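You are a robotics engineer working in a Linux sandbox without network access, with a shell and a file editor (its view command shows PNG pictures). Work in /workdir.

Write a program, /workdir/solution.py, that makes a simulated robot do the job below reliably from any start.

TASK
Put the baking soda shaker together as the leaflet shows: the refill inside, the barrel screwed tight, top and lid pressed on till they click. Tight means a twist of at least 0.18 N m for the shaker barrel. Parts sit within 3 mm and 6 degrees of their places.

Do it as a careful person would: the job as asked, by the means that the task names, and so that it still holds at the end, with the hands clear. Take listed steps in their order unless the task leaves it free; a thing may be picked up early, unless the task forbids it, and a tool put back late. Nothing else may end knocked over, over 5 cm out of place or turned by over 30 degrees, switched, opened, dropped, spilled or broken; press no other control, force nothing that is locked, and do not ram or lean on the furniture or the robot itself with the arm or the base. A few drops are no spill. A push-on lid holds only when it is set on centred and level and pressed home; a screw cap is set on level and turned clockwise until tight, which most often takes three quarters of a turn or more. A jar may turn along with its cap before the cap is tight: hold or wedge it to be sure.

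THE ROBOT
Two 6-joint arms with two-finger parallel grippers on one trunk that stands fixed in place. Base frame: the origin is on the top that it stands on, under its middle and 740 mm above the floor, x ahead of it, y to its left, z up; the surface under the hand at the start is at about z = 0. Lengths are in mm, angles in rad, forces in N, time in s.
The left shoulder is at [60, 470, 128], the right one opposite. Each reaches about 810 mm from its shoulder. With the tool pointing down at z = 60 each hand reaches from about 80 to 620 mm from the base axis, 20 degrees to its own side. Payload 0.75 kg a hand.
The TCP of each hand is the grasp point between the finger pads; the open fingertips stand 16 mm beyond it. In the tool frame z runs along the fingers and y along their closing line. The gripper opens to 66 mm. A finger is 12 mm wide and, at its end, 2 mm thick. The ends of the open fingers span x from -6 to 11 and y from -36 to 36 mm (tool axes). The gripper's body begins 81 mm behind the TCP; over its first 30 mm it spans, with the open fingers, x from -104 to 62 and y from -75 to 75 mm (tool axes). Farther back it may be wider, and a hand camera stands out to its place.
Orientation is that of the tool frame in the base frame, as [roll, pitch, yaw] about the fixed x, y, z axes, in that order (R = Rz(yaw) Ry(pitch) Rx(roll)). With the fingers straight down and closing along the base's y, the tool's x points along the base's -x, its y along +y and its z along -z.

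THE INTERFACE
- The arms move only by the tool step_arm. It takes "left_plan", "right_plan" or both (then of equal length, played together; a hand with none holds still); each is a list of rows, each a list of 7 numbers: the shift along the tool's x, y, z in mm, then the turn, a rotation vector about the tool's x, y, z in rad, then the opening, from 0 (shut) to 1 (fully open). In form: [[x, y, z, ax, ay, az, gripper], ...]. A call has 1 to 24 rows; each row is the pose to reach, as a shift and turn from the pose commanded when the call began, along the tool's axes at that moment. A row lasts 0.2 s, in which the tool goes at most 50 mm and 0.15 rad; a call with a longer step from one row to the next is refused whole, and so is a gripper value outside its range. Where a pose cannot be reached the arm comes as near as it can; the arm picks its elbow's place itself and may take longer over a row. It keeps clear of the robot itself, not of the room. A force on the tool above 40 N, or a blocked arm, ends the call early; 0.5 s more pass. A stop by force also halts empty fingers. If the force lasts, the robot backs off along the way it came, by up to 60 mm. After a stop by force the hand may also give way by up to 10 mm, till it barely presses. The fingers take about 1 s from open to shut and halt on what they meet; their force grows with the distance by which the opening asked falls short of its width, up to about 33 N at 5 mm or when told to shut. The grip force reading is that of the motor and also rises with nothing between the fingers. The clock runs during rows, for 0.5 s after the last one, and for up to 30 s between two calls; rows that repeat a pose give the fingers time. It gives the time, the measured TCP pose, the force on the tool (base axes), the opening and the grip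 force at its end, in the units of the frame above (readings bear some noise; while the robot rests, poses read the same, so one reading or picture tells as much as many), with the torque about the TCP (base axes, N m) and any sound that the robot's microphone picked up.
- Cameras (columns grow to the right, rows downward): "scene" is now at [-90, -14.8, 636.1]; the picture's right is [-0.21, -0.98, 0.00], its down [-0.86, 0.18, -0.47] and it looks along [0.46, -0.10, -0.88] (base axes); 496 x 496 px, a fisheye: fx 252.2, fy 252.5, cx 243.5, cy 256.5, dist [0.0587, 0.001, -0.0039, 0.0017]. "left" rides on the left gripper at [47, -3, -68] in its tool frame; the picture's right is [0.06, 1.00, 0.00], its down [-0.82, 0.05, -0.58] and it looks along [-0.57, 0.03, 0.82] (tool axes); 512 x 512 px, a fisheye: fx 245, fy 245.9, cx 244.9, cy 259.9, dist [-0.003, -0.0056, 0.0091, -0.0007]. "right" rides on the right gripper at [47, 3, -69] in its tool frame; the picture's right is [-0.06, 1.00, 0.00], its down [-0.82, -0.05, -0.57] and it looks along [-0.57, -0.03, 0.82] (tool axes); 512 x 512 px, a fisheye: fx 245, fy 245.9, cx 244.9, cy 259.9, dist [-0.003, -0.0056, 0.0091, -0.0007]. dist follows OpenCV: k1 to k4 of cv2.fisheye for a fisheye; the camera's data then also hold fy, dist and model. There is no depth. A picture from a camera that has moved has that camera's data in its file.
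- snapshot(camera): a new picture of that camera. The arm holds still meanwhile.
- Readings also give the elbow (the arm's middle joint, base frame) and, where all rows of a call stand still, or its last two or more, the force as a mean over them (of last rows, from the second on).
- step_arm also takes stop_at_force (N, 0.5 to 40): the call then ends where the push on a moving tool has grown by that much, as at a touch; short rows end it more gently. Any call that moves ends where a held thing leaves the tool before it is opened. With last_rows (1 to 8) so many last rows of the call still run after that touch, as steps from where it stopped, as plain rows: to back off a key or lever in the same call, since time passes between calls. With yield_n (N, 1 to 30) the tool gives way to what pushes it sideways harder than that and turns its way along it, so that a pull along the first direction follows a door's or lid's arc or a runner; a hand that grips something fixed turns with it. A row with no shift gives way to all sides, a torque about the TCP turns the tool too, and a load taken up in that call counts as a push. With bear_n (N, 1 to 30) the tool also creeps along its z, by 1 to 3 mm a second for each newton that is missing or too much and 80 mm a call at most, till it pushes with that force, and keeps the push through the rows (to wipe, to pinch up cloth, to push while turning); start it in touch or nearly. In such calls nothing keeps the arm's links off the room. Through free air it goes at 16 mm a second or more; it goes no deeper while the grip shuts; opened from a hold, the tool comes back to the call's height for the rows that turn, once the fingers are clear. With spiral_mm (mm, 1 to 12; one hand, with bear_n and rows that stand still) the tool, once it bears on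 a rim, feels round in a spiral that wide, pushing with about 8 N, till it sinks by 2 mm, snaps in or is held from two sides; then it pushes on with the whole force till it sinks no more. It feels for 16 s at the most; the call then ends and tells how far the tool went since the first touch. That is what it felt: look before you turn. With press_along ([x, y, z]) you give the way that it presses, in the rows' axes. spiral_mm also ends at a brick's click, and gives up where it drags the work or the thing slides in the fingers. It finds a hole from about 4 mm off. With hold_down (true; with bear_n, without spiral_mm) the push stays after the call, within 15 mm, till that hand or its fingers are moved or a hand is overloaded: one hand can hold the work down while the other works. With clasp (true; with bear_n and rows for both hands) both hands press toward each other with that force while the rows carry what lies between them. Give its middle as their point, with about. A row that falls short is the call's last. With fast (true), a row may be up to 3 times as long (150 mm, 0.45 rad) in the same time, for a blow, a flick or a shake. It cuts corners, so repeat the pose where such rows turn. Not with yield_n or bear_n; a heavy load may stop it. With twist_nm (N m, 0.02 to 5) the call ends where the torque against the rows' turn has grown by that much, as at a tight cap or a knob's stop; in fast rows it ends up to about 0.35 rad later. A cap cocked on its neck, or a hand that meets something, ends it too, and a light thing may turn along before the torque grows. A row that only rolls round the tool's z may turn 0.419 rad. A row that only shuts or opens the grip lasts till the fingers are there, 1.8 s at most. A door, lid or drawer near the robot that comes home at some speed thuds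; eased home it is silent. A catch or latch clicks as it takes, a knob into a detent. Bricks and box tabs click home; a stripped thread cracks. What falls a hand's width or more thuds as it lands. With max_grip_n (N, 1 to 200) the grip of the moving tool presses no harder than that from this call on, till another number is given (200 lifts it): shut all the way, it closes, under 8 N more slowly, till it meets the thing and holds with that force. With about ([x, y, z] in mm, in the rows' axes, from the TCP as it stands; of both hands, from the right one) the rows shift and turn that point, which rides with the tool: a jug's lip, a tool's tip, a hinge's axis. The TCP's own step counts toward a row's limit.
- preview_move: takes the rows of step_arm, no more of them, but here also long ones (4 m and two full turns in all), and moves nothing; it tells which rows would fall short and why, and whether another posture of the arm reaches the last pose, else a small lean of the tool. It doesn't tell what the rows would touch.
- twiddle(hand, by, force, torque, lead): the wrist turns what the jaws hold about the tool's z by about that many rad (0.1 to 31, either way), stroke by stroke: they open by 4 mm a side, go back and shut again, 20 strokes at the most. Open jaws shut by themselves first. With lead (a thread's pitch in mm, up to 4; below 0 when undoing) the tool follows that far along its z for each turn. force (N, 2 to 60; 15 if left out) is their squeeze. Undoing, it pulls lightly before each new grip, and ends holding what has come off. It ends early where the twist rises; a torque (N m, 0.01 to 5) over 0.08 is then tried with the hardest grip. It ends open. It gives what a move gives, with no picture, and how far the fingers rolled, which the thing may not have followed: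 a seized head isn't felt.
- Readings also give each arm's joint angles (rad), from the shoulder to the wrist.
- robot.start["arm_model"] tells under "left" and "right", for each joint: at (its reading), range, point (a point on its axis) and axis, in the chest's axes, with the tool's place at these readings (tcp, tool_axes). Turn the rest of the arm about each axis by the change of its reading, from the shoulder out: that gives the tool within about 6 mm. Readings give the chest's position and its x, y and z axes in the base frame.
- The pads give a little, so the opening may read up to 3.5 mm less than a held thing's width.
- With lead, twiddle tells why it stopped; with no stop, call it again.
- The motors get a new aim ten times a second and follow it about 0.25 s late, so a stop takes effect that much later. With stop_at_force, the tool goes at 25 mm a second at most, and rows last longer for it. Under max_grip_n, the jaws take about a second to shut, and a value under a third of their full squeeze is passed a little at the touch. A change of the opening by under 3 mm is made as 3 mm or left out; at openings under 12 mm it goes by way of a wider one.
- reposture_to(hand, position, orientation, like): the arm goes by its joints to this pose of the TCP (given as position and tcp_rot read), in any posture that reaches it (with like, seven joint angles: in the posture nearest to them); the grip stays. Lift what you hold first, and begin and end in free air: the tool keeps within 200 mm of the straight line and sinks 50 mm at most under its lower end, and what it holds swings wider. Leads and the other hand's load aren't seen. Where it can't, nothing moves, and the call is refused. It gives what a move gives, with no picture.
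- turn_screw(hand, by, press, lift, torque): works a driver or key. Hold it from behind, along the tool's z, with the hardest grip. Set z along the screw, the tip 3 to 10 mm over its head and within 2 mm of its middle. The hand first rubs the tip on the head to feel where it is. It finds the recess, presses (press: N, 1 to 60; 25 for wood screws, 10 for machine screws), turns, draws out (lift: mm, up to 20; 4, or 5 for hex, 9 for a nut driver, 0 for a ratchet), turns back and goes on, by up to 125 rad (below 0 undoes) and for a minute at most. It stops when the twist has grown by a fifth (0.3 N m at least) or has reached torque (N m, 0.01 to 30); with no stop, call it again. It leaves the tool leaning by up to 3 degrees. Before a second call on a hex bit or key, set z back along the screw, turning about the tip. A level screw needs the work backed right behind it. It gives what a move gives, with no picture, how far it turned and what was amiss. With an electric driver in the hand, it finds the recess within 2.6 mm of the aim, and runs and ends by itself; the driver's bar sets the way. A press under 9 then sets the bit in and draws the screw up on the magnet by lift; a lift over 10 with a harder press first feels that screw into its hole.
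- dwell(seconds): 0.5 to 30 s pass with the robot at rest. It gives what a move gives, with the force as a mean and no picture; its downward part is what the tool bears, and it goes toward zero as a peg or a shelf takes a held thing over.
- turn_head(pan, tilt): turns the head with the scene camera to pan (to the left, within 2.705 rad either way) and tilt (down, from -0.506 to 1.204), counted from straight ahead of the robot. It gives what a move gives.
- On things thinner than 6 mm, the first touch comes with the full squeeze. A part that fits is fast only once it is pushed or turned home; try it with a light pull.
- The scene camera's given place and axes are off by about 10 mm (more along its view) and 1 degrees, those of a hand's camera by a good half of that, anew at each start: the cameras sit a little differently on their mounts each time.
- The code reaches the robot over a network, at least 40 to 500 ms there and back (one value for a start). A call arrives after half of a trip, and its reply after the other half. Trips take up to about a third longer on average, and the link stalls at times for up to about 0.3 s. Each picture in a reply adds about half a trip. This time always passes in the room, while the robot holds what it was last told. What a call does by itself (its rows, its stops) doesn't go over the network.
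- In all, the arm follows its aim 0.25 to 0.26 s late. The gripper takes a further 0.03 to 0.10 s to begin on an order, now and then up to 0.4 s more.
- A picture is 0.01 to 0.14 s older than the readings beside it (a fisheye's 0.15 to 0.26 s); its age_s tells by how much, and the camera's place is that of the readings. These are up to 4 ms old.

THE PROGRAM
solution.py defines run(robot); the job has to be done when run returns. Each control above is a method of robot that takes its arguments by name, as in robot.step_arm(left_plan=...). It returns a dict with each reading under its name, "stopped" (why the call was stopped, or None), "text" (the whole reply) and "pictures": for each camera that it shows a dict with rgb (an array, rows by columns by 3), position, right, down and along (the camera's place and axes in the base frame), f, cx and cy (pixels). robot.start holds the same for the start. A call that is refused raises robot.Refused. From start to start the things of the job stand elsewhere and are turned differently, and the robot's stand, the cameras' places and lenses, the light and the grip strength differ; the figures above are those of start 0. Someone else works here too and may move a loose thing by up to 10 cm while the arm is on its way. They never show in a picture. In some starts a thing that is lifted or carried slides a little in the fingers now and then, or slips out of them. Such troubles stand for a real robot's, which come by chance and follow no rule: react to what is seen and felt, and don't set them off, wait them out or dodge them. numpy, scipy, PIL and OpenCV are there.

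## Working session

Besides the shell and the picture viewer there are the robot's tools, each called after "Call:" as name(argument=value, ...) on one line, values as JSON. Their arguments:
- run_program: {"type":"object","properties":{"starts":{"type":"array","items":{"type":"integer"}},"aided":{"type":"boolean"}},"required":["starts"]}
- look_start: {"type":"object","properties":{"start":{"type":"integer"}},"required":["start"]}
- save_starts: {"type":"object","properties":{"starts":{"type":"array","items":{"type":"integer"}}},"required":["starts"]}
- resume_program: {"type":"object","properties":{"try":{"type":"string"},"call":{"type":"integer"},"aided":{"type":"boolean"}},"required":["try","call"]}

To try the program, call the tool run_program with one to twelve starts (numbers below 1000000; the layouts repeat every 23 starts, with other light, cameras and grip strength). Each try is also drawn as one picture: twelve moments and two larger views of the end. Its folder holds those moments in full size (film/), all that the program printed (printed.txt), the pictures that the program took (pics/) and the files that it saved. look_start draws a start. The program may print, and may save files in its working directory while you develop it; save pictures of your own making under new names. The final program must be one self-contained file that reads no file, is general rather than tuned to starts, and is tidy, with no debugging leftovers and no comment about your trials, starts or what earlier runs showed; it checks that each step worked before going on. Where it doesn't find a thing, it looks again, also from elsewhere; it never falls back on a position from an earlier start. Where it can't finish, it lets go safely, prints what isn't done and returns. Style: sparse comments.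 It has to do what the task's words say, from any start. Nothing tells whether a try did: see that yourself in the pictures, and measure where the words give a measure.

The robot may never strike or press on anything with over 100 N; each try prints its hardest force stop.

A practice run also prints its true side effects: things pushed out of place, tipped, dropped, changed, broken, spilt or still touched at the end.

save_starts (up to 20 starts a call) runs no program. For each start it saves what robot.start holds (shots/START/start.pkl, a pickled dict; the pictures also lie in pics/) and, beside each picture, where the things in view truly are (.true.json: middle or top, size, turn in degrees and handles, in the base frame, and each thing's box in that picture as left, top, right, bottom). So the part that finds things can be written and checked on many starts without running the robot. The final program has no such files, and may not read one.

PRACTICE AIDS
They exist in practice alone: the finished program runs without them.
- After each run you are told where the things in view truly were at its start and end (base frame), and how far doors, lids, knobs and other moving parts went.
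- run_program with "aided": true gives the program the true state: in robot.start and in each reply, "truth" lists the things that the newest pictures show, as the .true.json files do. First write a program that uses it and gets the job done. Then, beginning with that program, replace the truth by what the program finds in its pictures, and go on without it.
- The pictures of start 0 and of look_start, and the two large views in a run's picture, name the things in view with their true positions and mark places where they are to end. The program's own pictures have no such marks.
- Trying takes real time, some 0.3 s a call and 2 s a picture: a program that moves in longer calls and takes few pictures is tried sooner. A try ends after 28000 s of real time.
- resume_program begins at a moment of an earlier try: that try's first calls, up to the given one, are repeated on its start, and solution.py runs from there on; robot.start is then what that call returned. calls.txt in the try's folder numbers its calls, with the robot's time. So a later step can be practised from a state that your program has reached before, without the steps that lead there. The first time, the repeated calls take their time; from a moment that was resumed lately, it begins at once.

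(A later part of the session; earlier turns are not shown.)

```bash
cd /workdir; python3 -c "
import json,pickle
for s in range(23):
    d=pickle.load(open(f'shots/{s}/start.pkl','rb'))
    t=json.load(open(f'shots/{s}/pics/000_scene.true.json'))
    print('---',s, d['left_position'], d['right_position'], d['head pan, tilt'], d['pictures']['scene']['position'], d['chest position'])
    for th in sorted(t['things'],key=lambda x:x['name']): print('   ',th['name'].ljust(20),th['centre'],th['size'],th['tilt'],th['foot_top_z'], {k:v for k,v in th.items() if k not in ('name','centre','size','tilt','foot_top_z','yaw','box')})
"
python3 -c "
from PIL import Image
W=496
for k in range(2):
    M=Image.new('RGB',(W*4,W*3))
    for i in range(12):
        s=k*12+i
        if s>22: break
        M.paste(Image.open(f'/workdir/shots/{s}/pics/000_scene.png'),((i%4)*W,(i//4)*W))
    M.save(f'/tmp/m{k}.png')
"
```

```text
--- 0 [318.3, 481.5, 257.9] [395.4, -471.0, 203.2] [-0.208, 1.08] [-90.  -14.8 636.1] [-0.0, 0.0, 128.0]
    baking soda refill   [218.0, -161.0, 50.0] [43.0, 43.0, 82.0] 0 [9.0, 91.0] {}
    grip band            [147.0, -49.0, 20.0] [60.0, 60.0, 28.0] 12 [-2.0, 42.0] {}
    lump sieve           [314.0, 83.0, 17.0] [53.0, 53.0, 15.0] 0 [9.0, 24.0] {}
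    shaker barrel        [130.0, 107.0, 29.0] [59.0, 59.0, 58.0] 0 [0.0, 58.0] {}
    shaker cup           [171.0, 228.0, 38.0] [59.0, 59.0, 58.0] 0 [9.0, 67.0] {}
    shaker lid           [142.0, -140.0, 11.0] [50.0, 50.0, 12.0] 11 [-1.0, 23.0] {}
    shaker seal          [297.0, 363.0, 13.0] [59.0, 59.0, 8.0] 0 [9.0, 17.0] {}
    sprinkler top        [225.0, -271.0, 25.0] [60.0, 60.0, 31.0] 0 [9.0, 40.0] {}
--- 1 [350.5, 41.7, 234.3] [374.9, -336.3, 278.2] [0.225, 1.15] [-95.9  14.7 631.2] [0.1, 0.1, 128.1]
    baking soda refill   [215.0, -13.0, 50.0] [43.0, 43.0, 82.0] 0 [9.0, 91.0] {}
    grip band            [267.0, -166.0, 23.0] [60.0, 60.0, 28.0] 0 [9.0, 37.0] {}
    lump sieve           [322.0, -361.0, 17.0] [53.0, 53.0, 15.0] 0 [9.0, 24.0] {}
    shaker barrel        [147.0, 170.0, 35.0] [59.0, 59.0, 58.0] 13 [-3.0, 72.0] {}
    shaker board         [370.0, -70.0, 5.0] [800.0, 410.0, 9.0] 0 [0.0, 9.0] {}
    shaker cup           [321.0, -17.0, 38.0] [59.0, 59.0, 58.0] 0 [9.0, 67.0] {}
    shaker leaflet       [677.0, -70.0, 133.0] [420.0, 193.0, 265.0] 0 [0.0, 265.0] {}
    shaker lid           [107.0, -14.0, 6.0] [50.0, 50.0, 12.0] 0 [0.0, 13.0] {}
    shaker seal          [332.0, 158.0, 13.0] [59.0, 59.0, 8.0] 0 [9.0, 17.0] {}
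    sprinkler top        [19.0, -189.0, 16.0] [60.0, 60.0, 31.0] 0 [0.0, 31.0] {}
--- 2 [343.0, 78.4, 234.6] [273.1, -225.1, 329.1] [-0.04, 1.201] [-98.7  -2.4 628.1] [0.1, -0.0, 128.1]
    baking soda refill   [210.0, 314.0, 50.0] [43.0, 43.0, 82.0] 0 [9.0, 91.0] {}
    grip band            [268.0, 39.0, 23.0] [60.0, 60.0, 28.0] 0 [9.0, 37.0] {}
    lump sieve           [160.0, -163.0, 15.0] [53.0, 53.0, 15.0] 23 [-3.0, 33.0] {}
    shaker barrel        [302.0, 147.0, 38.0] [59.0, 59.0, 58.0] 0 [9.0, 67.0] {}
    shaker board         [370.0, 30.0, 5.0] [800.0, 410.0, 9.0] 0 [0.0, 9.0] {}
    shaker cup           [146.0, 59.0, 35.0] [59.0, 59.0, 58.0] 12 [-3.0, 72.0] {}
    shaker leaflet       [678.0, -4.0, 133.0] [420.0, 193.0, 265.0] 0 [0.0, 265.0] {}
    shaker lid           [306.0, -118.0, 15.0] [50.0, 50.0, 12.0] 0 [9.0, 22.0] {}
    shaker seal          [197.0, 150.0, 13.0] [59.0, 59.0, 8.0] 0 [9.0, 17.0] {}
    sprinkler top        [248.0, -339.0, 25.0] [60.0, 60.0, 31.0] 0 [9.0, 40.0] {}
--- 3 [346.5, 65.0, 234.5] [332.6, -252.4, 275.7] [0.012, 1.201] [-98.6   0.8 628.1] [0.2, 0.1, 127.9]
    baking soda refill   [201.0, 297.0, 50.0] [43.0, 43.0, 82.0] 0 [9.0, 91.0] {}
    grip band            [312.0, -413.0, 22.0] [60.0, 60.0, 28.0] 17 [-1.0, 44.0] {}
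    lump sieve           [299.0, -84.0, 17.0] [53.0, 53.0, 15.0] 0 [9.0, 24.0] {}
    shaker barrel        [192.0, 148.0, 38.0] [59.0, 59.0, 58.0] 0 [9.0, 67.0] {}
    shaker board         [354.0, -6.0, 5.0] [800.0, 410.0, 9.0] 0 [0.0, 9.0] {}
    shaker cup           [167.0, 25.0, 38.0] [59.0, 59.0, 58.0] 0 [9.0, 67.0] {}
    shaker leaflet       [680.0, -82.0, 133.0] [420.0, 193.0, 265.0] 0 [0.0, 265.0] {}
    shaker lid           [269.0, -229.0, 15.0] [50.0, 50.0, 12.0] 0 [9.0, 22.0] {}
    shaker seal          [289.0, 154.0, 13.0] [59.0, 59.0, 8.0] 0 [9.0, 17.0] {}
    sprinkler top        [203.0, -320.0, 25.0] [60.0, 60.0, 31.0] 0 [9.0, 40.0] {}
--- 4 [326.1, 134.2, 235.8] [317.2, -153.7, 236.1] [0.375, 0.93] [-82.9  30.3 647.6] [0.0, -0.1, 128.0]
    baking soda refill   [169.0, 335.0, 50.0] [43.0, 43.0, 82.0] 0 [9.0, 91.0] {}
    grip band            [286.0, -215.0, 23.0] [60.0, 60.0, 28.0] 0 [9.0, 37.0] {}
    lump sieve           [185.0, -293.0, 17.0] [53.0, 53.0, 15.0] 0 [9.0, 24.0] {}
    shaker barrel        [66.0, 146.0, 29.0] [59.0, 59.0, 58.0] 0 [0.0, 58.0] {}
    shaker board         [362.0, 37.0, 5.0] [800.0, 410.0, 9.0] 0 [0.0, 9.0] {}
    shaker cup           [303.0, 27.0, 38.0] [59.0, 59.0, 58.0] 0 [9.0, 67.0] {}
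    shaker leaflet       [680.0, 29.0, 133.0] [420.0, 193.0, 265.0] 0 [0.0, 265.0] {}
    shaker lid           [158.0, -206.0, 15.0] [50.0, 50.0, 12.0] 0 [9.0, 22.0] {}
    shaker seal          [310.0, 398.0, 13.0] [59.0, 59.0, 8.0] 0 [9.0, 17.0] {}
    sprinkler top        [309.0, -126.0, 25.0] [60.0, 60.0, 31.0] 0 [9.0, 40.0] {}
--- 5 [308.8, 170.2, 236.0] [281.8, -65.0, 280.6] [-0.033, 0.977] [-80.5  -2.6 643.9] [0.1, -0.1, 128.1]
    baking soda refill   [102.0, 130.0, 21.0] [43.0, 43.0, 82.0] 90 [-4.0, 46.0] {}
    grip band            [207.0, 44.0, 23.0] [60.0, 60.0, 28.0] 0 [9.0, 37.0] {}
    lump sieve           [145.0, -95.0, 12.0] [53.0, 53.0, 15.0] 13 [-4.0, 28.0] {}
    shaker barrel        [331.0, 491.0, 38.0] [59.0, 59.0, 58.0] 0 [9.0, 67.0] {}
    shaker board         [370.0, 130.0, 5.0] [800.0, 410.0, 9.0] 0 [0.0, 9.0] {}
    shaker cup           [305.0, 149.0, 38.0] [59.0, 59.0, 58.0] 0 [9.0, 67.0] {}
    shaker leaflet       [683.0, 159.0, 133.0] [420.0, 193.0, 265.0] 0 [0.0, 265.0] {}
    shaker lid           [193.0, -180.0, 15.0] [50.0, 50.0, 12.0] 0 [9.0, 22.0] {}
    shaker seal          [248.0, 264.0, 13.0] [59.0, 59.0, 8.0] 0 [9.0, 17.0] {}
    sprinkler top        [303.0, -279.0, 23.0] [60.0, 60.0, 31.0] 15 [-3.0, 48.0] {}
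--- 6 [422.7, 390.8, 259.6] [287.4, -26.0, 263.6] [-0.391, 1.073] [-93.3 -27.5 636.6] [-0.1, -0.1, 128.0]
    baking soda refill   [270.0, 241.0, 50.0] [43.0, 43.0, 82.0] 0 [9.0, 91.0] {}
    grip band            [217.0, 12.0, 23.0] [60.0, 60.0, 28.0] 0 [9.0, 37.0] {}
    lump sieve           [293.0, -354.0, 17.0] [53.0, 53.0, 15.0] 0 [9.0, 24.0] {}
    shaker barrel        [152.0, 254.0, 36.0] [59.0, 59.0, 58.0] 17 [-1.0, 73.0] {}
    shaker board         [367.0, 42.0, 5.0] [800.0, 410.0, 9.0] 0 [0.0, 9.0] {}
    shaker cup           [317.0, 341.0, 38.0] [59.0, 59.0, 58.0] 0 [9.0, 67.0] {}
    shaker leaflet       [677.0, 30.0, 133.0] [420.0, 193.0, 265.0] 0 [0.0, 265.0] {}
    shaker lid           [189.0, -160.0, 15.0] [50.0, 50.0, 12.0] 0 [9.0, 22.0] {}
    shaker seal          [191.0, 348.0, 13.0] [59.0, 59.0, 8.0] 0 [9.0, 17.0] {}
    sprinkler top        [206.0, -259.0, 25.0] [60.0, 60.0, 31.0] 0 [9.0, 40.0] {}
--- 7 [329.5, 127.8, 273.7] [321.1, -147.1, 235.4] [0.103, 1.201] [-98.9   6.3 628.1] [0.0, 0.1, 128.0]
    baking soda refill   [290.0, -80.0, 50.0] [43.0, 43.0, 82.0] 0 [9.0, 91.0] {}
    grip band            [47.0, -100.0, 14.0] [60.0, 60.0, 28.0] 0 [0.0, 28.0] {}
    lump sieve           [155.0, 20.0, 14.0] [53.0, 53.0, 15.0] 18 [-5.0, 32.0] {}
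    shaker barrel        [272.0, 289.0, 38.0] [59.0, 59.0, 58.0] 0 [9.0, 67.0] {}
    shaker board         [370.0, 30.0, 5.0] [800.0, 410.0, 9.0] 0 [0.0, 9.0] {}
    shaker cup           [148.0, -104.0, 35.0] [59.0, 59.0, 58.0] 13 [-2.0, 71.0] {}
    shaker leaflet       [677.0, 30.0, 133.0] [420.0, 193.0, 265.0] 0 [0.0, 265.0] {}
    shaker lid           [258.0, -351.0, 15.0] [50.0, 50.0, 12.0] 0 [9.0, 22.0] {}
    shaker seal          [231.0, 382.0, 13.0] [59.0, 59.0, 8.0] 0 [9.0, 17.0] {}
    sprinkler top        [284.0, -241.0, 25.0] [60.0, 60.0, 31.0] 0 [9.0, 40.0] {}
--- 8 [345.1, 72.3, 234.4] [276.3, -221.3, 299.9] [0.131, 1.1] [-90.6   9.2 634.7] [-0.1, 0.0, 128.0]
    baking soda refill   [236.0, 195.0, 50.0] [43.0, 43.0, 82.0] 0 [9.0, 91.0] {}
    grip band            [204.0, -402.0, 23.0] [60.0, 60.0, 28.0] 0 [9.0, 37.0] {}
    lump sieve           [119.0, -165.0, 8.0] [53.0, 53.0, 15.0] 0 [0.0, 15.0] {}
    shaker barrel        [139.0, 81.0, 34.0] [59.0, 59.0, 58.0] 10 [-2.0, 69.0] {}
    shaker board         [370.0, -70.0, 5.0] [800.0, 410.0, 9.0] 0 [0.0, 9.0] {}
    shaker cup           [286.0, -11.0, 38.0] [59.0, 59.0, 58.0] 0 [9.0, 67.0] {}
    shaker leaflet       [677.0, -70.0, 133.0] [420.0, 193.0, 265.0] 0 [0.0, 265.0] {}
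    shaker lid           [161.0, -51.0, 14.0] [50.0, 50.0, 12.0] 20 [-3.0, 32.0] {}
    shaker seal          [238.0, 300.0, 13.0] [59.0, 59.0, 8.0] 0 [9.0, 17.0] {}
    sprinkler top        [319.0, -413.0, 25.0] [60.0, 60.0, 31.0] 0 [9.0, 40.0] {}
--- 9 [396.7, 470.9, 267.2] [345.7, -372.1, 272.2] [-0.328, 0.897] [-79.5 -27.4 650.4] [-0.0, 0.0, 128.0]
    baking soda refill   [268.0, 97.0, 50.0] [43.0, 43.0, 82.0] 0 [9.0, 91.0] {}
    grip band            [264.0, 9.0, 23.0] [60.0, 60.0, 28.0] 0 [9.0, 37.0] {}
    lump sieve           [49.0, -122.0, 8.0] [53.0, 53.0, 15.0] 0 [0.0, 15.0] {}
    shaker barrel        [106.0, -32.0, 29.0] [59.0, 59.0, 58.0] 0 [0.0, 58.0] {}
    shaker cup           [171.0, -265.0, 38.0] [59.0, 59.0, 58.0] 0 [9.0, 67.0] {}
    shaker lid           [160.0, 58.0, 14.0] [50.0, 50.0, 12.0] 19 [-2.0, 29.0] {}
    shaker seal          [224.0, 321.0, 13.0] [59.0, 59.0, 8.0] 0 [9.0, 17.0] {}
    sprinkler top        [314.0, -101.0, 25.0] [60.0, 60.0, 31.0] 0 [9.0, 40.0] {}
--- 10 [280.0, 69.2, 281.8] [312.3, -164.1, 272.1] [-0.267, 0.696] [-66.8 -25.5 668.7] [-0.1, 0.0, 128.0]
    baking soda refill   [168.0, -16.0, 50.0] [43.0, 43.0, 82.0] 0 [9.0, 91.0] {}
    grip band            [175.0, -325.0, 23.0] [60.0, 60.0, 28.0] 0 [9.0, 37.0] {}
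    lump sieve           [248.0, -146.0, 17.0] [53.0, 53.0, 15.0] 0 [9.0, 24.0] {}
    shaker barrel        [213.0, 206.0, 38.0] [59.0, 59.0, 58.0] 0 [9.0, 67.0] {}
    shaker board         [368.0, -62.0, 5.0] [800.0, 410.0, 9.0] 0 [0.0, 9.0] {}
    shaker cup           [276.0, -10.0, 38.0] [59.0, 59.0, 58.0] 0 [9.0, 67.0] {}
    shaker leaflet       [683.0, -85.0, 133.0] [420.0, 193.0, 265.0] 0 [0.0, 265.0] {}
    shaker lid           [317.0, -387.0, 15.0] [50.0, 50.0, 12.0] 0 [9.0, 22.0] {}
    shaker seal          [312.0, 119.0, 13.0] [59.0, 59.0, 8.0] 0 [9.0, 17.0] {}
    sprinkler top        [155.0, -100.0, 23.0] [60.0, 60.0, 31.0] 15 [-3.0, 48.0] {}
--- 11 [288.7, 3.8, 235.4] [361.7, -404.4, 269.2] [-0.33, 1.112] [-94.8 -22.3 633.8] [0.0, 0.0, 127.9]
    baking soda refill   [210.0, 279.0, 50.0] [43.0, 43.0, 82.0] 0 [9.0, 91.0] {}
    grip band            [304.0, -135.0, 23.0] [60.0, 60.0, 28.0] 0 [9.0, 37.0] {}
    lump sieve           [253.0, -381.0, 17.0] [53.0, 53.0, 15.0] 0 [9.0, 24.0] {}
    shaker barrel        [275.0, -48.0, 38.0] [59.0, 59.0, 58.0] 0 [9.0, 67.0] {}
    shaker board         [370.0, -20.0, 5.0] [800.0, 410.0, 9.0] 0 [0.0, 9.0] {}
    shaker cup           [120.0, 55.0, 29.0] [59.0, 59.0, 58.0] 0 [0.0, 58.0] {}
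    shaker leaflet       [677.0, -20.0, 133.0] [420.0, 193.0, 265.0] 0 [0.0, 265.0] {}
    shaker lid           [118.0, -170.0, 6.0] [50.0, 50.0, 12.0] 0 [0.0, 13.0] {}
    shaker seal          [317.0, 63.0, 13.0] [59.0, 59.0, 8.0] 0 [9.0, 17.0] {}
    sprinkler top        [224.0, -277.0, 25.0] [60.0, 60.0, 31.0] 0 [9.0, 40.0] {}
--- 12 [287.1, 205.7, 282.7] [283.5, -53.6, 264.4] [0.246, 1.201] [-100.5   15.   628.1] [0.3, 0.0, 127.8]
    baking soda refill   [96.0, 162.0, 21.0] [43.0, 43.0, 82.0] 90 [-9.0, 51.0] {}
    grip band            [154.0, -15.0, 21.0] [60.0, 60.0, 28.0] 14 [-3.0, 44.0] {}
    lump sieve           [306.0, -46.0, 17.0] [53.0, 53.0, 15.0] 0 [9.0, 24.0] {}
    shaker barrel        [207.0, 360.0, 38.0] [59.0, 59.0, 58.0] 0 [9.0, 67.0] {}
    shaker board         [370.0, 80.0, 5.0] [800.0, 410.0, 9.0] 0 [0.0, 9.0] {}
    shaker cup           [314.0, 41.0, 38.0] [59.0, 59.0, 58.0] 0 [9.0, 67.0] {}
    shaker leaflet       [677.0, 80.0, 133.0] [420.0, 193.0, 265.0] 0 [0.0, 265.0] {}
    shaker lid           [169.0, -108.0, 15.0] [50.0, 50.0, 12.0] 0 [9.0, 22.0] {}
    shaker seal          [326.0, 458.0, 13.0] [59.0, 59.0, 8.0] 0 [9.0, 17.0] {}
    sprinkler top        [283.0, -257.0, 25.0] [60.0, 60.0, 31.0] 0 [9.0, 40.0] {}
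--- 13 [305.0, 177.8, 236.6] [343.6, -80.4, 234.4] [0.356, 0.953] [-83.8  28.4 645.8] [0.0, -0.2, 127.9]
    baking soda refill   [215.0, 370.0, 50.0] [43.0, 43.0, 82.0] 0 [9.0, 91.0] {}
    grip band            [112.0, 55.0, 14.0] [60.0, 60.0, 28.0] 0 [0.0, 28.0] {}
    lump sieve           [156.0, -179.0, 14.0] [53.0, 53.0, 15.0] 20 [-3.0, 31.0] {}
    shaker barrel        [150.0, 260.0, 35.0] [59.0, 59.0, 58.0] 14 [-1.0, 72.0] {}
    shaker board         [370.0, 30.0, 5.0] [800.0, 410.0, 9.0] 0 [0.0, 9.0] {}
    shaker cup           [137.0, 156.0, 34.0] [59.0, 59.0, 58.0] 10 [0.0, 67.0] {}
    shaker leaflet       [677.0, 30.0, 133.0] [420.0, 193.0, 265.0] 0 [0.0, 265.0] {}
    shaker lid           [299.0, -3.0, 15.0] [50.0, 50.0, 12.0] 0 [9.0, 22.0] {}
    shaker seal          [251.0, 240.0, 13.0] [59.0, 59.0, 8.0] 0 [9.0, 17.0] {}
    sprinkler top        [211.0, -293.0, 25.0] [60.0, 60.0, 31.0] 0 [9.0, 40.0] {}
--- 14 [287.8, 12.0, 234.5] [393.5, -417.2, 236.7] [-0.068, 0.904] [-75.5  -5.7 649.9] [0.1, 0.2, 128.0]
    baking soda refill   [303.0, 105.0, 50.0] [43.0, 43.0, 82.0] 0 [9.0, 91.0] {}
    grip band            [275.0, -363.0, 23.0] [60.0, 60.0, 28.0] 0 [9.0, 37.0] {}
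    lump sieve           [190.0, 50.0, 17.0] [53.0, 53.0, 15.0] 0 [9.0, 24.0] {}
    shaker barrel        [150.0, 143.0, 35.0] [59.0, 59.0, 58.0] 14 [-1.0, 71.0] {}
    shaker board         [370.0, 30.0, 5.0] [800.0, 410.0, 9.0] 0 [0.0, 9.0] {}
    shaker cup           [140.0, -233.0, 34.0] [59.0, 59.0, 58.0] 11 [-2.0, 69.0] {}
    shaker leaflet       [680.0, 47.0, 133.0] [420.0, 193.0, 265.0] 0 [0.0, 265.0] {}
    shaker lid           [252.0, -104.0, 15.0] [50.0, 50.0, 12.0] 0 [9.0, 22.0] {}
    shaker seal          [306.0, 300.0, 13.0] [59.0, 59.0, 8.0] 0 [9.0, 17.0] {}
    sprinkler top        [249.0, -243.0, 25.0] [60.0, 60.0, 31.0] 0 [9.0, 40.0] {}
--- 15 [332.4, 115.8, 234.9] [318.4, -151.9, 235.7] [-0.253, 0.976] [-82.9 -19.8 644. ] [0.1, 0.0, 127.9]
    baking soda refill   [164.0, 124.0, 50.0] [43.0, 43.0, 82.0] 0 [9.0, 91.0] {}
    grip band            [129.0, -95.0, 19.0] [60.0, 60.0, 28.0] 11 [-2.0, 41.0] {}
    lump sieve           [289.0, 81.0, 17.0] [53.0, 53.0, 15.0] 0 [9.0, 24.0] {}
    shaker barrel        [117.0, 48.0, 29.0] [59.0, 59.0, 58.0] 0 [0.0, 58.0] {}
    shaker board         [356.0, 8.0, 5.0] [800.0, 410.0, 9.0] 0 [0.0, 9.0] {}
    shaker cup           [224.0, -26.0, 38.0] [59.0, 59.0, 58.0] 0 [9.0, 67.0] {}
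    shaker leaflet       [677.0, 30.0, 133.0] [420.0, 193.0, 265.0] 0 [0.0, 265.0] {}
    shaker lid           [185.0, -312.0, 15.0] [50.0, 50.0, 12.0] 0 [9.0, 22.0] {}
    shaker seal          [233.0, 221.0, 13.0] [59.0, 59.0, 8.0] 0 [9.0, 17.0] {}
    sprinkler top        [303.0, -375.0, 25.0] [60.0, 60.0, 31.0] 0 [9.0, 40.0] {}
--- 16 [396.3, 469.5, 231.0] [361.0, -350.0, 237.1] [0.386, 1.201] [-103.1   23.   628.1] [0.0, -0.0, 128.0]
    baking soda refill   [318.0, -165.0, 50.0] [43.0, 43.0, 82.0] 0 [9.0, 91.0] {}
    grip band            [230.0, -200.0, 23.0] [60.0, 60.0, 28.0] 0 [9.0, 37.0] {}
    lump sieve           [20.0, -143.0, 8.0] [53.0, 53.0, 15.0] 0 [0.0, 15.0] {}
    shaker barrel        [152.0, 153.0, 36.0] [59.0, 59.0, 58.0] 15 [-3.0, 74.0] {}
    shaker board         [370.0, -70.0, 5.0] [800.0, 410.0, 9.0] 0 [0.0, 9.0] {}
    shaker cup           [220.0, -106.0, 38.0] [59.0, 59.0, 58.0] 0 [9.0, 67.0] {}
    shaker leaflet       [677.0, -70.0, 133.0] [420.0, 193.0, 265.0] 0 [0.0, 265.0] {}
    shaker lid           [177.0, 45.0, 15.0] [50.0, 50.0, 12.0] 0 [9.0, 22.0] {}
    shaker seal          [239.0, 242.0, 13.0] [59.0, 59.0, 8.0] 0 [9.0, 17.0] {}
    sprinkler top        [263.0, -291.0, 25.0] [60.0, 60.0, 31.0] 0 [9.0, 40.0] {}
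--- 17 [323.0, 141.8, 274.0] [345.4, -74.8, 234.4] [0.108, 1.063] [-87.5   7.9 637.3] [-0.1, 0.2, 128.0]
    baking soda refill   [201.0, 96.0, 50.0] [43.0, 43.0, 82.0] 0 [9.0, 91.0] {}
    grip band            [218.0, -153.0, 23.0] [60.0, 60.0, 28.0] 0 [9.0, 37.0] {}
    lump sieve           [40.0, -102.0, 8.0] [53.0, 53.0, 15.0] 0 [0.0, 15.0] {}
    shaker barrel        [311.0, 405.0, 38.0] [59.0, 59.0, 58.0] 0 [9.0, 67.0] {}
    shaker board         [358.0, 10.0, 5.0] [800.0, 410.0, 9.0] 0 [0.0, 9.0] {}
    shaker cup           [297.0, 128.0, 38.0] [59.0, 59.0, 58.0] 0 [9.0, 67.0] {}
    shaker leaflet       [677.0, 30.0, 133.0] [420.0, 193.0, 265.0] 0 [0.0, 265.0] {}
    shaker lid           [139.0, -66.0, 12.0] [50.0, 50.0, 12.0] 14 [-2.0, 26.0] {}
    shaker seal          [207.0, 324.0, 13.0] [59.0, 59.0, 8.0] 0 [9.0, 17.0] {}
    sprinkler top        [293.0, -356.0, 25.0] [60.0, 60.0, 31.0] 0 [9.0, 40.0] {}
--- 18 [331.9, 119.0, 234.9] [321.9, -144.0, 275.8] [0.185, 1.201] [-99.6  11.3 628.1] [0.1, -0.2, 128.1]
    baking soda refill   [168.0, 19.0, 50.0] [43.0, 43.0, 82.0] 0 [9.0, 91.0] {}
    grip band            [284.0, -58.0, 23.0] [60.0, 60.0, 28.0] 0 [9.0, 37.0] {}
    lump sieve           [302.0, -148.0, 17.0] [53.0, 53.0, 15.0] 0 [9.0, 24.0] {}
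    shaker barrel        [146.0, 246.0, 36.0] [59.0, 59.0, 58.0] 15 [-1.0, 72.0] {}
    shaker board         [360.0, 38.0, 5.0] [800.0, 410.0, 9.0] 0 [0.0, 9.0] {}
    shaker cup           [222.0, 163.0, 38.0] [59.0, 59.0, 58.0] 0 [9.0, 67.0] {}
    shaker leaflet       [677.0, 30.0, 133.0] [420.0, 193.0, 265.0] 0 [0.0, 265.0] {}
    shaker lid           [53.0, -125.0, 6.0] [50.0, 50.0, 12.0] 0 [0.0, 13.0] {}
    shaker seal          [313.0, 143.0, 13.0] [59.0, 59.0, 8.0] 0 [9.0, 17.0] {}
    sprinkler top        [304.0, -329.0, 25.0] [60.0, 60.0, 31.0] 0 [9.0, 40.0] {}
--- 19 [297.1, 191.8, 299.9] [351.0, -43.8, 234.1] [-0.056, 1.201] [-98.7  -3.4 628.1] [-0.1, -0.0, 128.0]
    baking soda refill   [256.0, 251.0, 50.0] [43.0, 43.0, 82.0] 0 [9.0, 91.0] {}
    grip band            [280.0, 0.0, 23.0] [60.0, 60.0, 28.0] 0 [9.0, 37.0] {}
    lump sieve           [197.0, -228.0, 17.0] [53.0, 53.0, 15.0] 0 [9.0, 24.0] {}
    shaker barrel        [218.0, 374.0, 38.0] [59.0, 59.0, 58.0] 0 [9.0, 67.0] {}
    shaker board         [357.0, 84.0, 5.0] [800.0, 410.0, 9.0] 0 [0.0, 9.0] {}
    shaker cup           [254.0, 125.0, 38.0] [59.0, 59.0, 58.0] 0 [9.0, 67.0] {}
    shaker leaflet       [677.0, 80.0, 133.0] [420.0, 193.0, 265.0] 0 [0.0, 265.0] {}
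    shaker lid           [109.0, 76.0, 6.0] [50.0, 50.0, 12.0] 0 [0.0, 13.0] {}
    shaker seal          [306.0, 396.0, 13.0] [59.0, 59.0, 8.0] 0 [9.0, 17.0] {}
    sprinkler top        [298.0, -173.0, 25.0] [60.0, 60.0, 31.0] 0 [9.0, 40.0] {}
--- 20 [323.1, 141.9, 235.6] [333.0, -115.5, 235.8] [-0.045, 0.93] [-77.2  -3.7 647.7] [-0.0, 0.0, 128.1]
    baking soda refill   [89.0, 265.0, 21.0] [43.0, 43.0, 82.0] 90 [-4.0, 46.0] {}
    grip band            [250.0, 27.0, 23.0] [60.0, 60.0, 28.0] 0 [9.0, 37.0] {}
    lump sieve           [309.0, -159.0, 17.0] [53.0, 53.0, 15.0] 0 [9.0, 24.0] {}
    shaker barrel        [254.0, 344.0, 38.0] [59.0, 59.0, 58.0] 0 [9.0, 67.0] {}
    shaker board         [370.0, 30.0, 5.0] [800.0, 410.0, 9.0] 0 [0.0, 9.0] {}
    shaker cup           [172.0, 140.0, 38.0] [59.0, 59.0, 58.0] 0 [9.0, 67.0] {}
    shaker leaflet       [677.0, 30.0, 133.0] [420.0, 193.0, 265.0] 0 [0.0, 265.0] {}
    shaker lid           [158.0, 55.0, 13.0] [50.0, 50.0, 12.0] 18 [-1.0, 28.0] {}
    shaker seal          [311.0, 191.0, 13.0] [59.0, 59.0, 8.0] 0 [9.0, 17.0] {}
    sprinkler top        [285.0, -310.0, 25.0] [60.0, 60.0, 31.0] 0 [9.0, 40.0] {}
--- 21 [359.0, 213.2, 236.1] [346.7, -67.0, 234.6] [0.473, 1.201] [-105.4   28.   628.1] [0.0, -0.1, 128.1]
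    baking soda refill   [289.0, 354.0, 50.0] [43.0, 43.0, 82.0] 0 [9.0, 91.0] {}
    grip band            [212.0, -82.0, 23.0] [60.0, 60.0, 28.0] 0 [9.0, 37.0] {}
    lump sieve           [309.0, 151.0, 17.0] [53.0, 53.0, 15.0] 0 [9.0, 24.0] {}
    shaker barrel        [257.0, 263.0, 38.0] [59.0, 59.0, 58.0] 0 [9.0, 67.0] {}
    shaker board         [370.0, 30.0, 5.0] [800.0, 410.0, 9.0] 0 [0.0, 9.0] {}
    shaker cup           [153.0, 47.0, 36.0] [59.0, 59.0, 58.0] 16 [-3.0, 74.0] {}
    shaker leaflet       [677.0, 30.0, 133.0] [420.0, 193.0, 265.0] 0 [0.0, 265.0] {}
    shaker lid           [319.0, -199.0, 15.0] [50.0, 50.0, 12.0] 0 [9.0, 22.0] {}
    shaker seal          [103.0, 169.0, 4.0] [59.0, 59.0, 8.0] 0 [0.0, 8.0] {}
    sprinkler top        [178.0, -212.0, 25.0] [60.0, 60.0, 31.0] 0 [9.0, 40.0] {}
--- 22 [286.5, 27.2, 234.5] [312.1, -278.4, 325.4] [-0.26, 1.117] [-93.8 -17.6 633.4] [-0.1, 0.1, 127.9]
    baking soda refill   [15.0, 157.0, 41.0] [43.0, 43.0, 82.0] 0 [0.0, 82.0] {}
    grip band            [199.0, -343.0, 23.0] [60.0, 60.0, 28.0] 0 [9.0, 37.0] {}
    lump sieve           [310.0, -110.0, 17.0] [53.0, 53.0, 15.0] 0 [9.0, 24.0] {}
    shaker barrel        [296.0, 25.0, 38.0] [59.0, 59.0, 58.0] 0 [9.0, 67.0] {}
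    shaker board         [370.0, -20.0, 5.0] [800.0, 410.0, 9.0] 0 [0.0, 9.0] {}
    shaker cup           [310.0, -209.0, 38.0] [59.0, 59.0, 58.0] 0 [9.0, 67.0] {}
    shaker leaflet       [677.0, -20.0, 133.0] [420.0, 193.0, 265.0] 0 [0.0, 265.0] {}
    shaker lid           [147.0, 2.0, 11.0] [50.0, 50.0, 12.0] 13 [-2.0, 24.0] {}
    shaker seal          [269.0, 186.0, 13.0] [59.0, 59.0, 8.0] 0 [9.0, 17.0] {}
    sprinkler top        [145.0, -186.0, 21.0] [60.0, 60.0, 31.0] 11 [-2.0, 44.0] {}
```

View /tmp/m0.png

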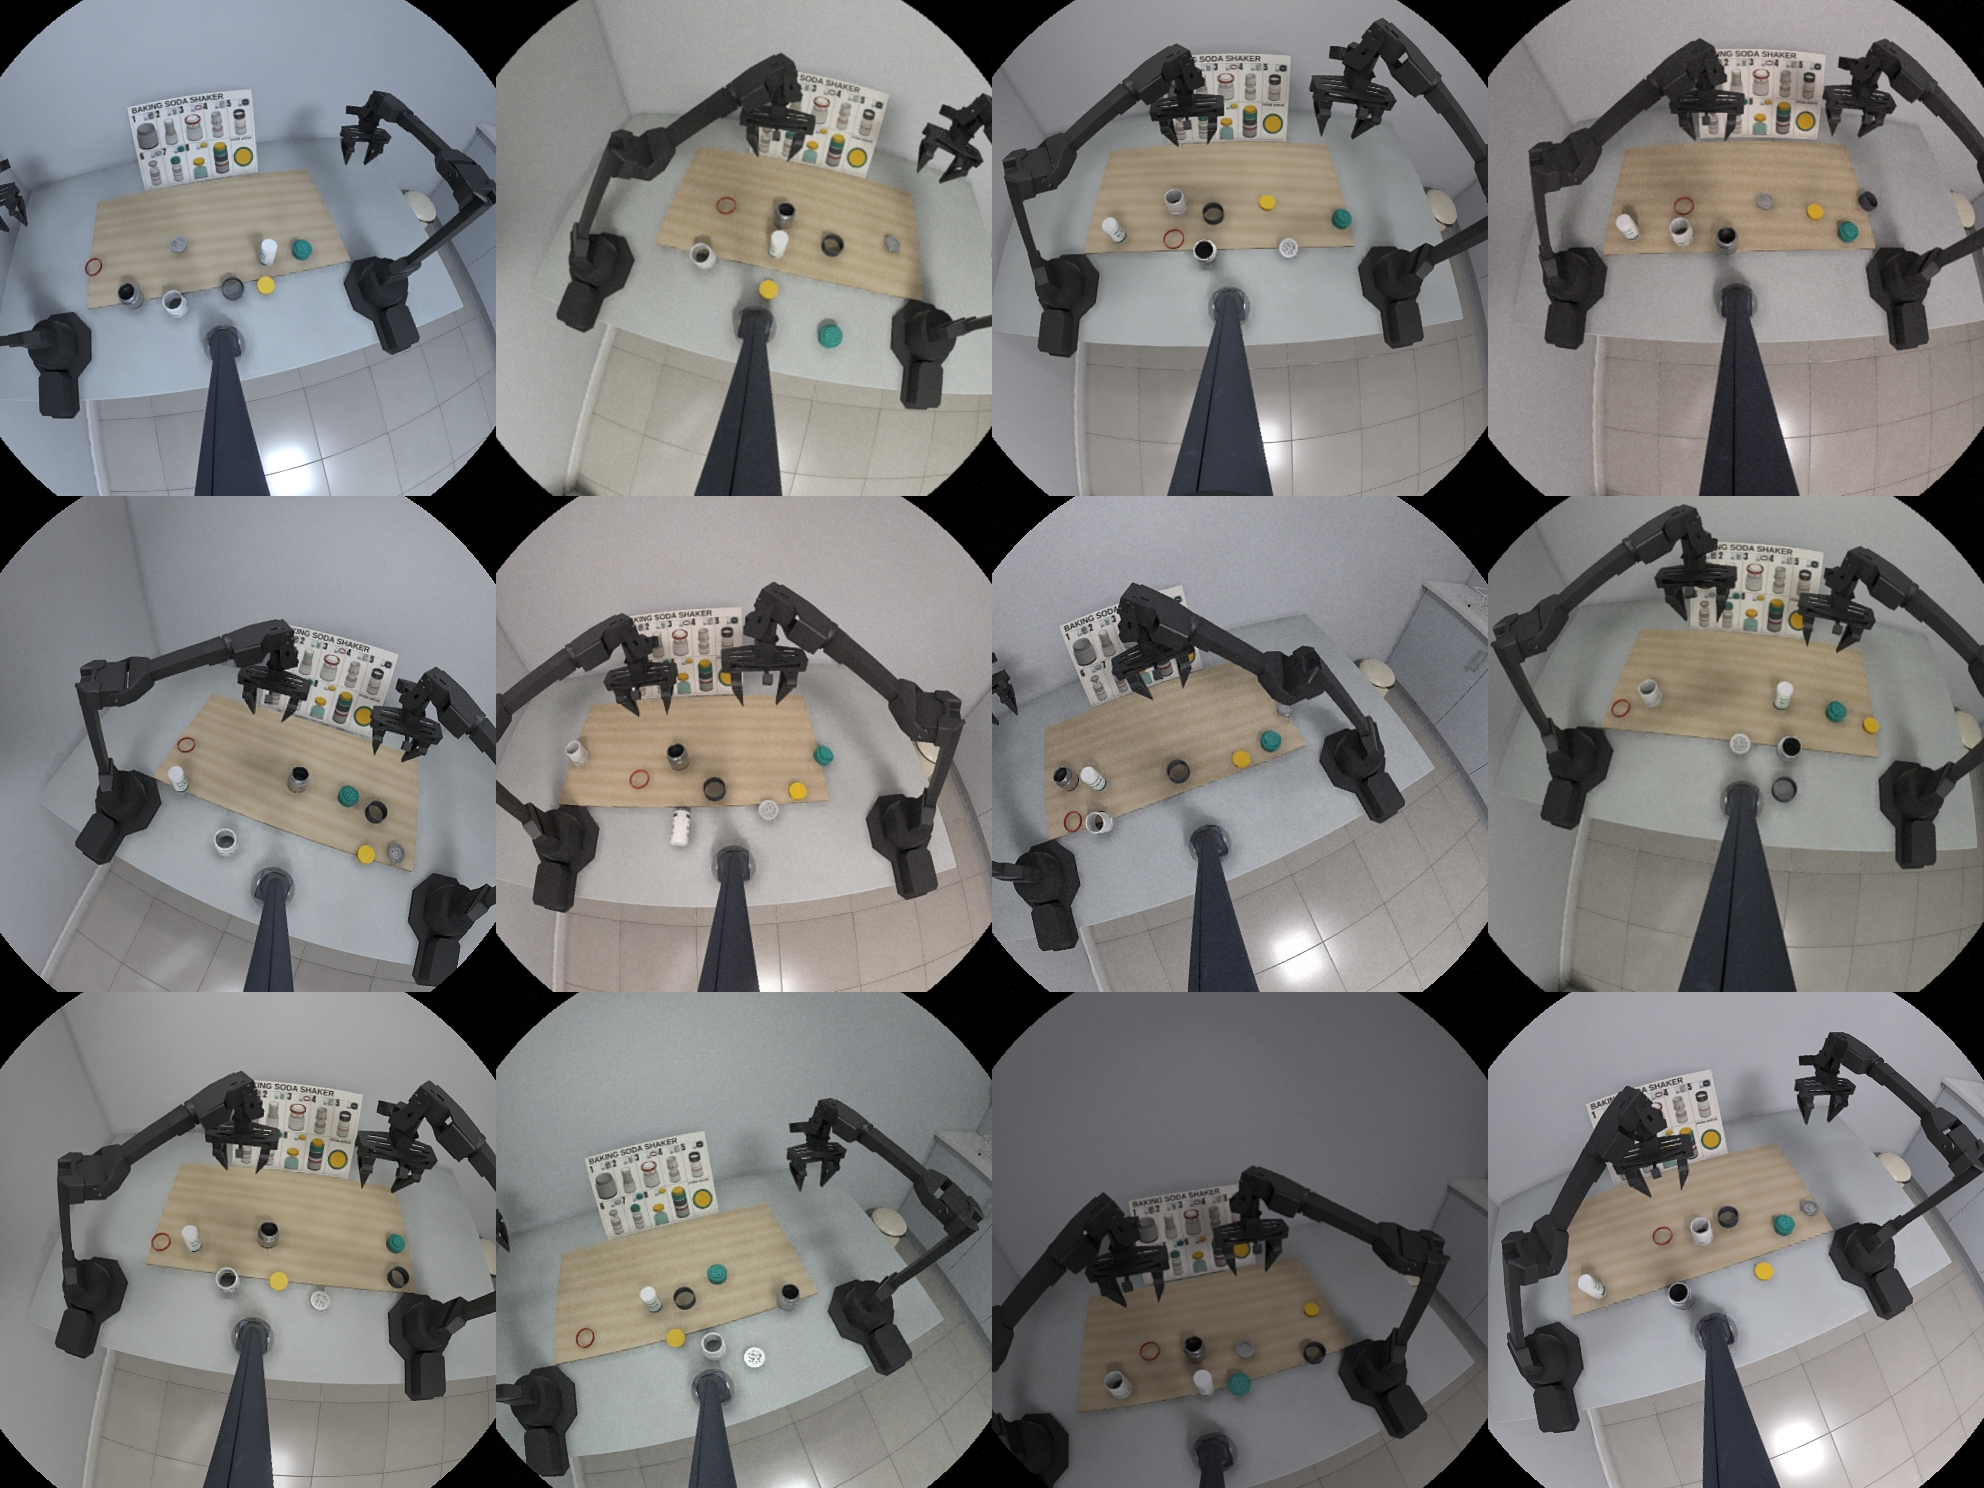

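View /tmp/m1.png

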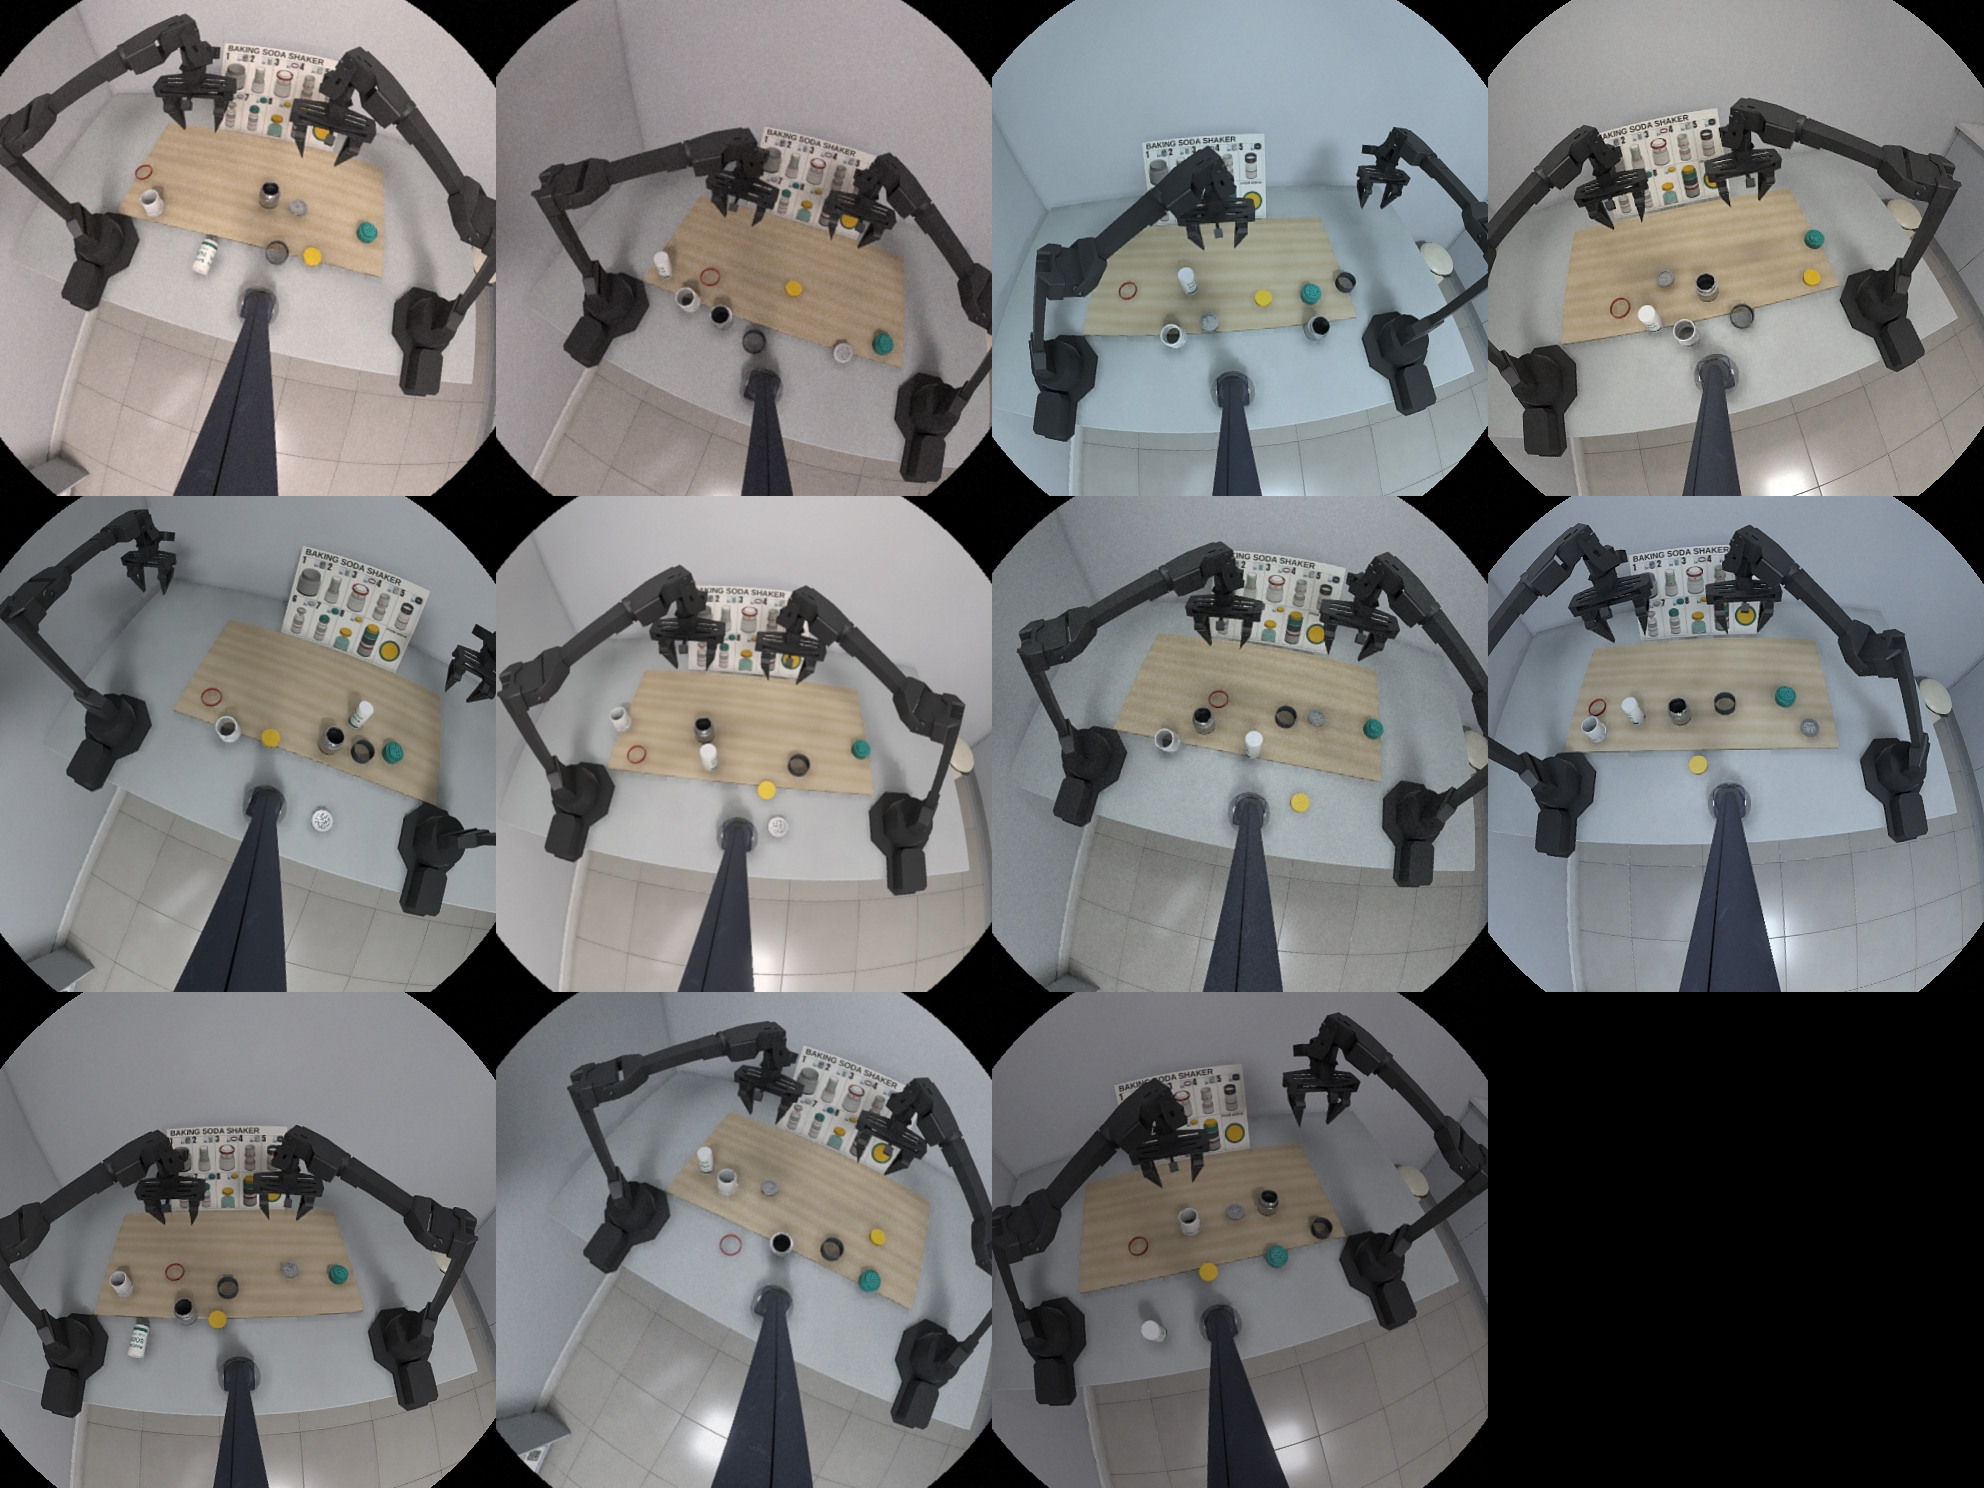

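```bash
mkdir -p /workdir/dev; cd /workdir; cat > dev/base0.py <<'EOF'
import numpy as np, pickle, time, json
from scipy.spatial.transform import Rotation as Rot
DOWN = np.diag([-1.,1,-1])
def Rz(a): return Rot.from_rotvec([0,0,a]).as_matrix()
def Ry(a): return Rot.from_rotvec([0,a,0]).as_matrix()
def Rx(a): return Rot.from_rotvec([a,0,0]).as_matrix()
class Arm:
    def __init__(s, robot, side, log):
        s.robot=robot; s.side=side; s.log=log
        s.r=robot.start
        s.cp,s.cR=s.p.copy(),s.R.copy(); s.g=1.0
    @property
    def p(s): return np.array(s.r[s.side+'_position'])
    @property
    def R(s): return Rot.from_euler('xyz',s.r[s.side+'_tcp_rot']).as_matrix()
    def go(s,p=None,R=None,g=None,step=40,ang=0.13,hold=1,**kw):
        p=s.cp if p is None else np.array(p,float); R=s.cR if R is None else R
        if g is not None: s.g=g
        d=p-s.cp; w=Rot.from_matrix(s.cR.T@R).as_rotvec()
        n=max(1,int(np.ceil(max(np.linalg.norm(d)/step,np.linalg.norm(w)/ang))))
        while n>0:
            m=min(n,22); 
            d=s.cR.T@(p-s.cp); w=Rot.from_matrix(s.cR.T@R).as_rotvec()
            rows=[[*(d*k/n),*(w*k/n),s.g] for k in range(1,m+1)]
            if m==n: rows+= [rows[-1]]*hold
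            s.r=s.robot.step_arm(**{s.side+'_plan':[[float(x) for x in r] for r in rows]},**kw)
            s.cp=s.cp+s.cR@(d*m/n); s.cR=s.cR@Rot.from_rotvec(w*m/n).as_matrix()
            n-=m
            s.log.append(('step',s.side,s.cp.copy(),s.cR.copy(),s.r))
            if s.r['stopped']: print('STOP',s.r['stopped']); break
        print(s.side,'cmd',s.cp.round(1),'err',(s.p-s.cp).round(1),np.degrees(Rot.from_matrix(s.R@s.cR.T).as_rotvec()).round(1),'F',s.r[s.side+'_ft_force'],'w',s.r[s.side+'_width'],'pics',list(s.r.get('pictures',{})), 't',s.r['time_s'])
        return s.r
    def snap(s,cam=None):
        r=s.robot.snapshot(camera=cam or s.side)
        s.log.append(('snap',s.side,s.cp.copy(),s.cR.copy(),r))
        return r
EOF
cat > dev/e1.py <<'EOF'
def run(robot):
    log=[]
    print([a for a in dir(robot) if not a.startswith('_')])
    print(robot.start.keys()); print(robot.start.get('truth'))
    T={t['name']:t for t in (robot.start['truth'] if isinstance(robot.start['truth'],list) else robot.start['truth']['things'])}
    L=Arm(robot,'left',log); Rr=Arm(robot,'right',log)
    for name,t in T.items():
        if name in('shaker board','shaker leaflet'): continue
        c=np.array(t['centre']); a=L if c[1]>0 else Rr
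        a.go([c[0],c[1],200],DOWN)
        r=a.go([c[0],c[1],t['foot_top_z'][1]+45],DOWN)
        print(r['text'])
        r=a.snap()
        print(name,r.keys())
        a.go([c[0],c[1],200],DOWN)
    Rr.go([350,-400,250],DOWN)
    L.go([350,150,250],DOWN)
    L.go([480,120,150],Ry(-0.6)@DOWN)
    L.snap()
    L.go([480,-20,150],Ry(-0.6)@DOWN)
    L.snap()
    pickle.dump(log,open('log.pkl','wb'))
EOF
cat dev/base0.py dev/e1.py > solution.py
```

```text
(no output)
```

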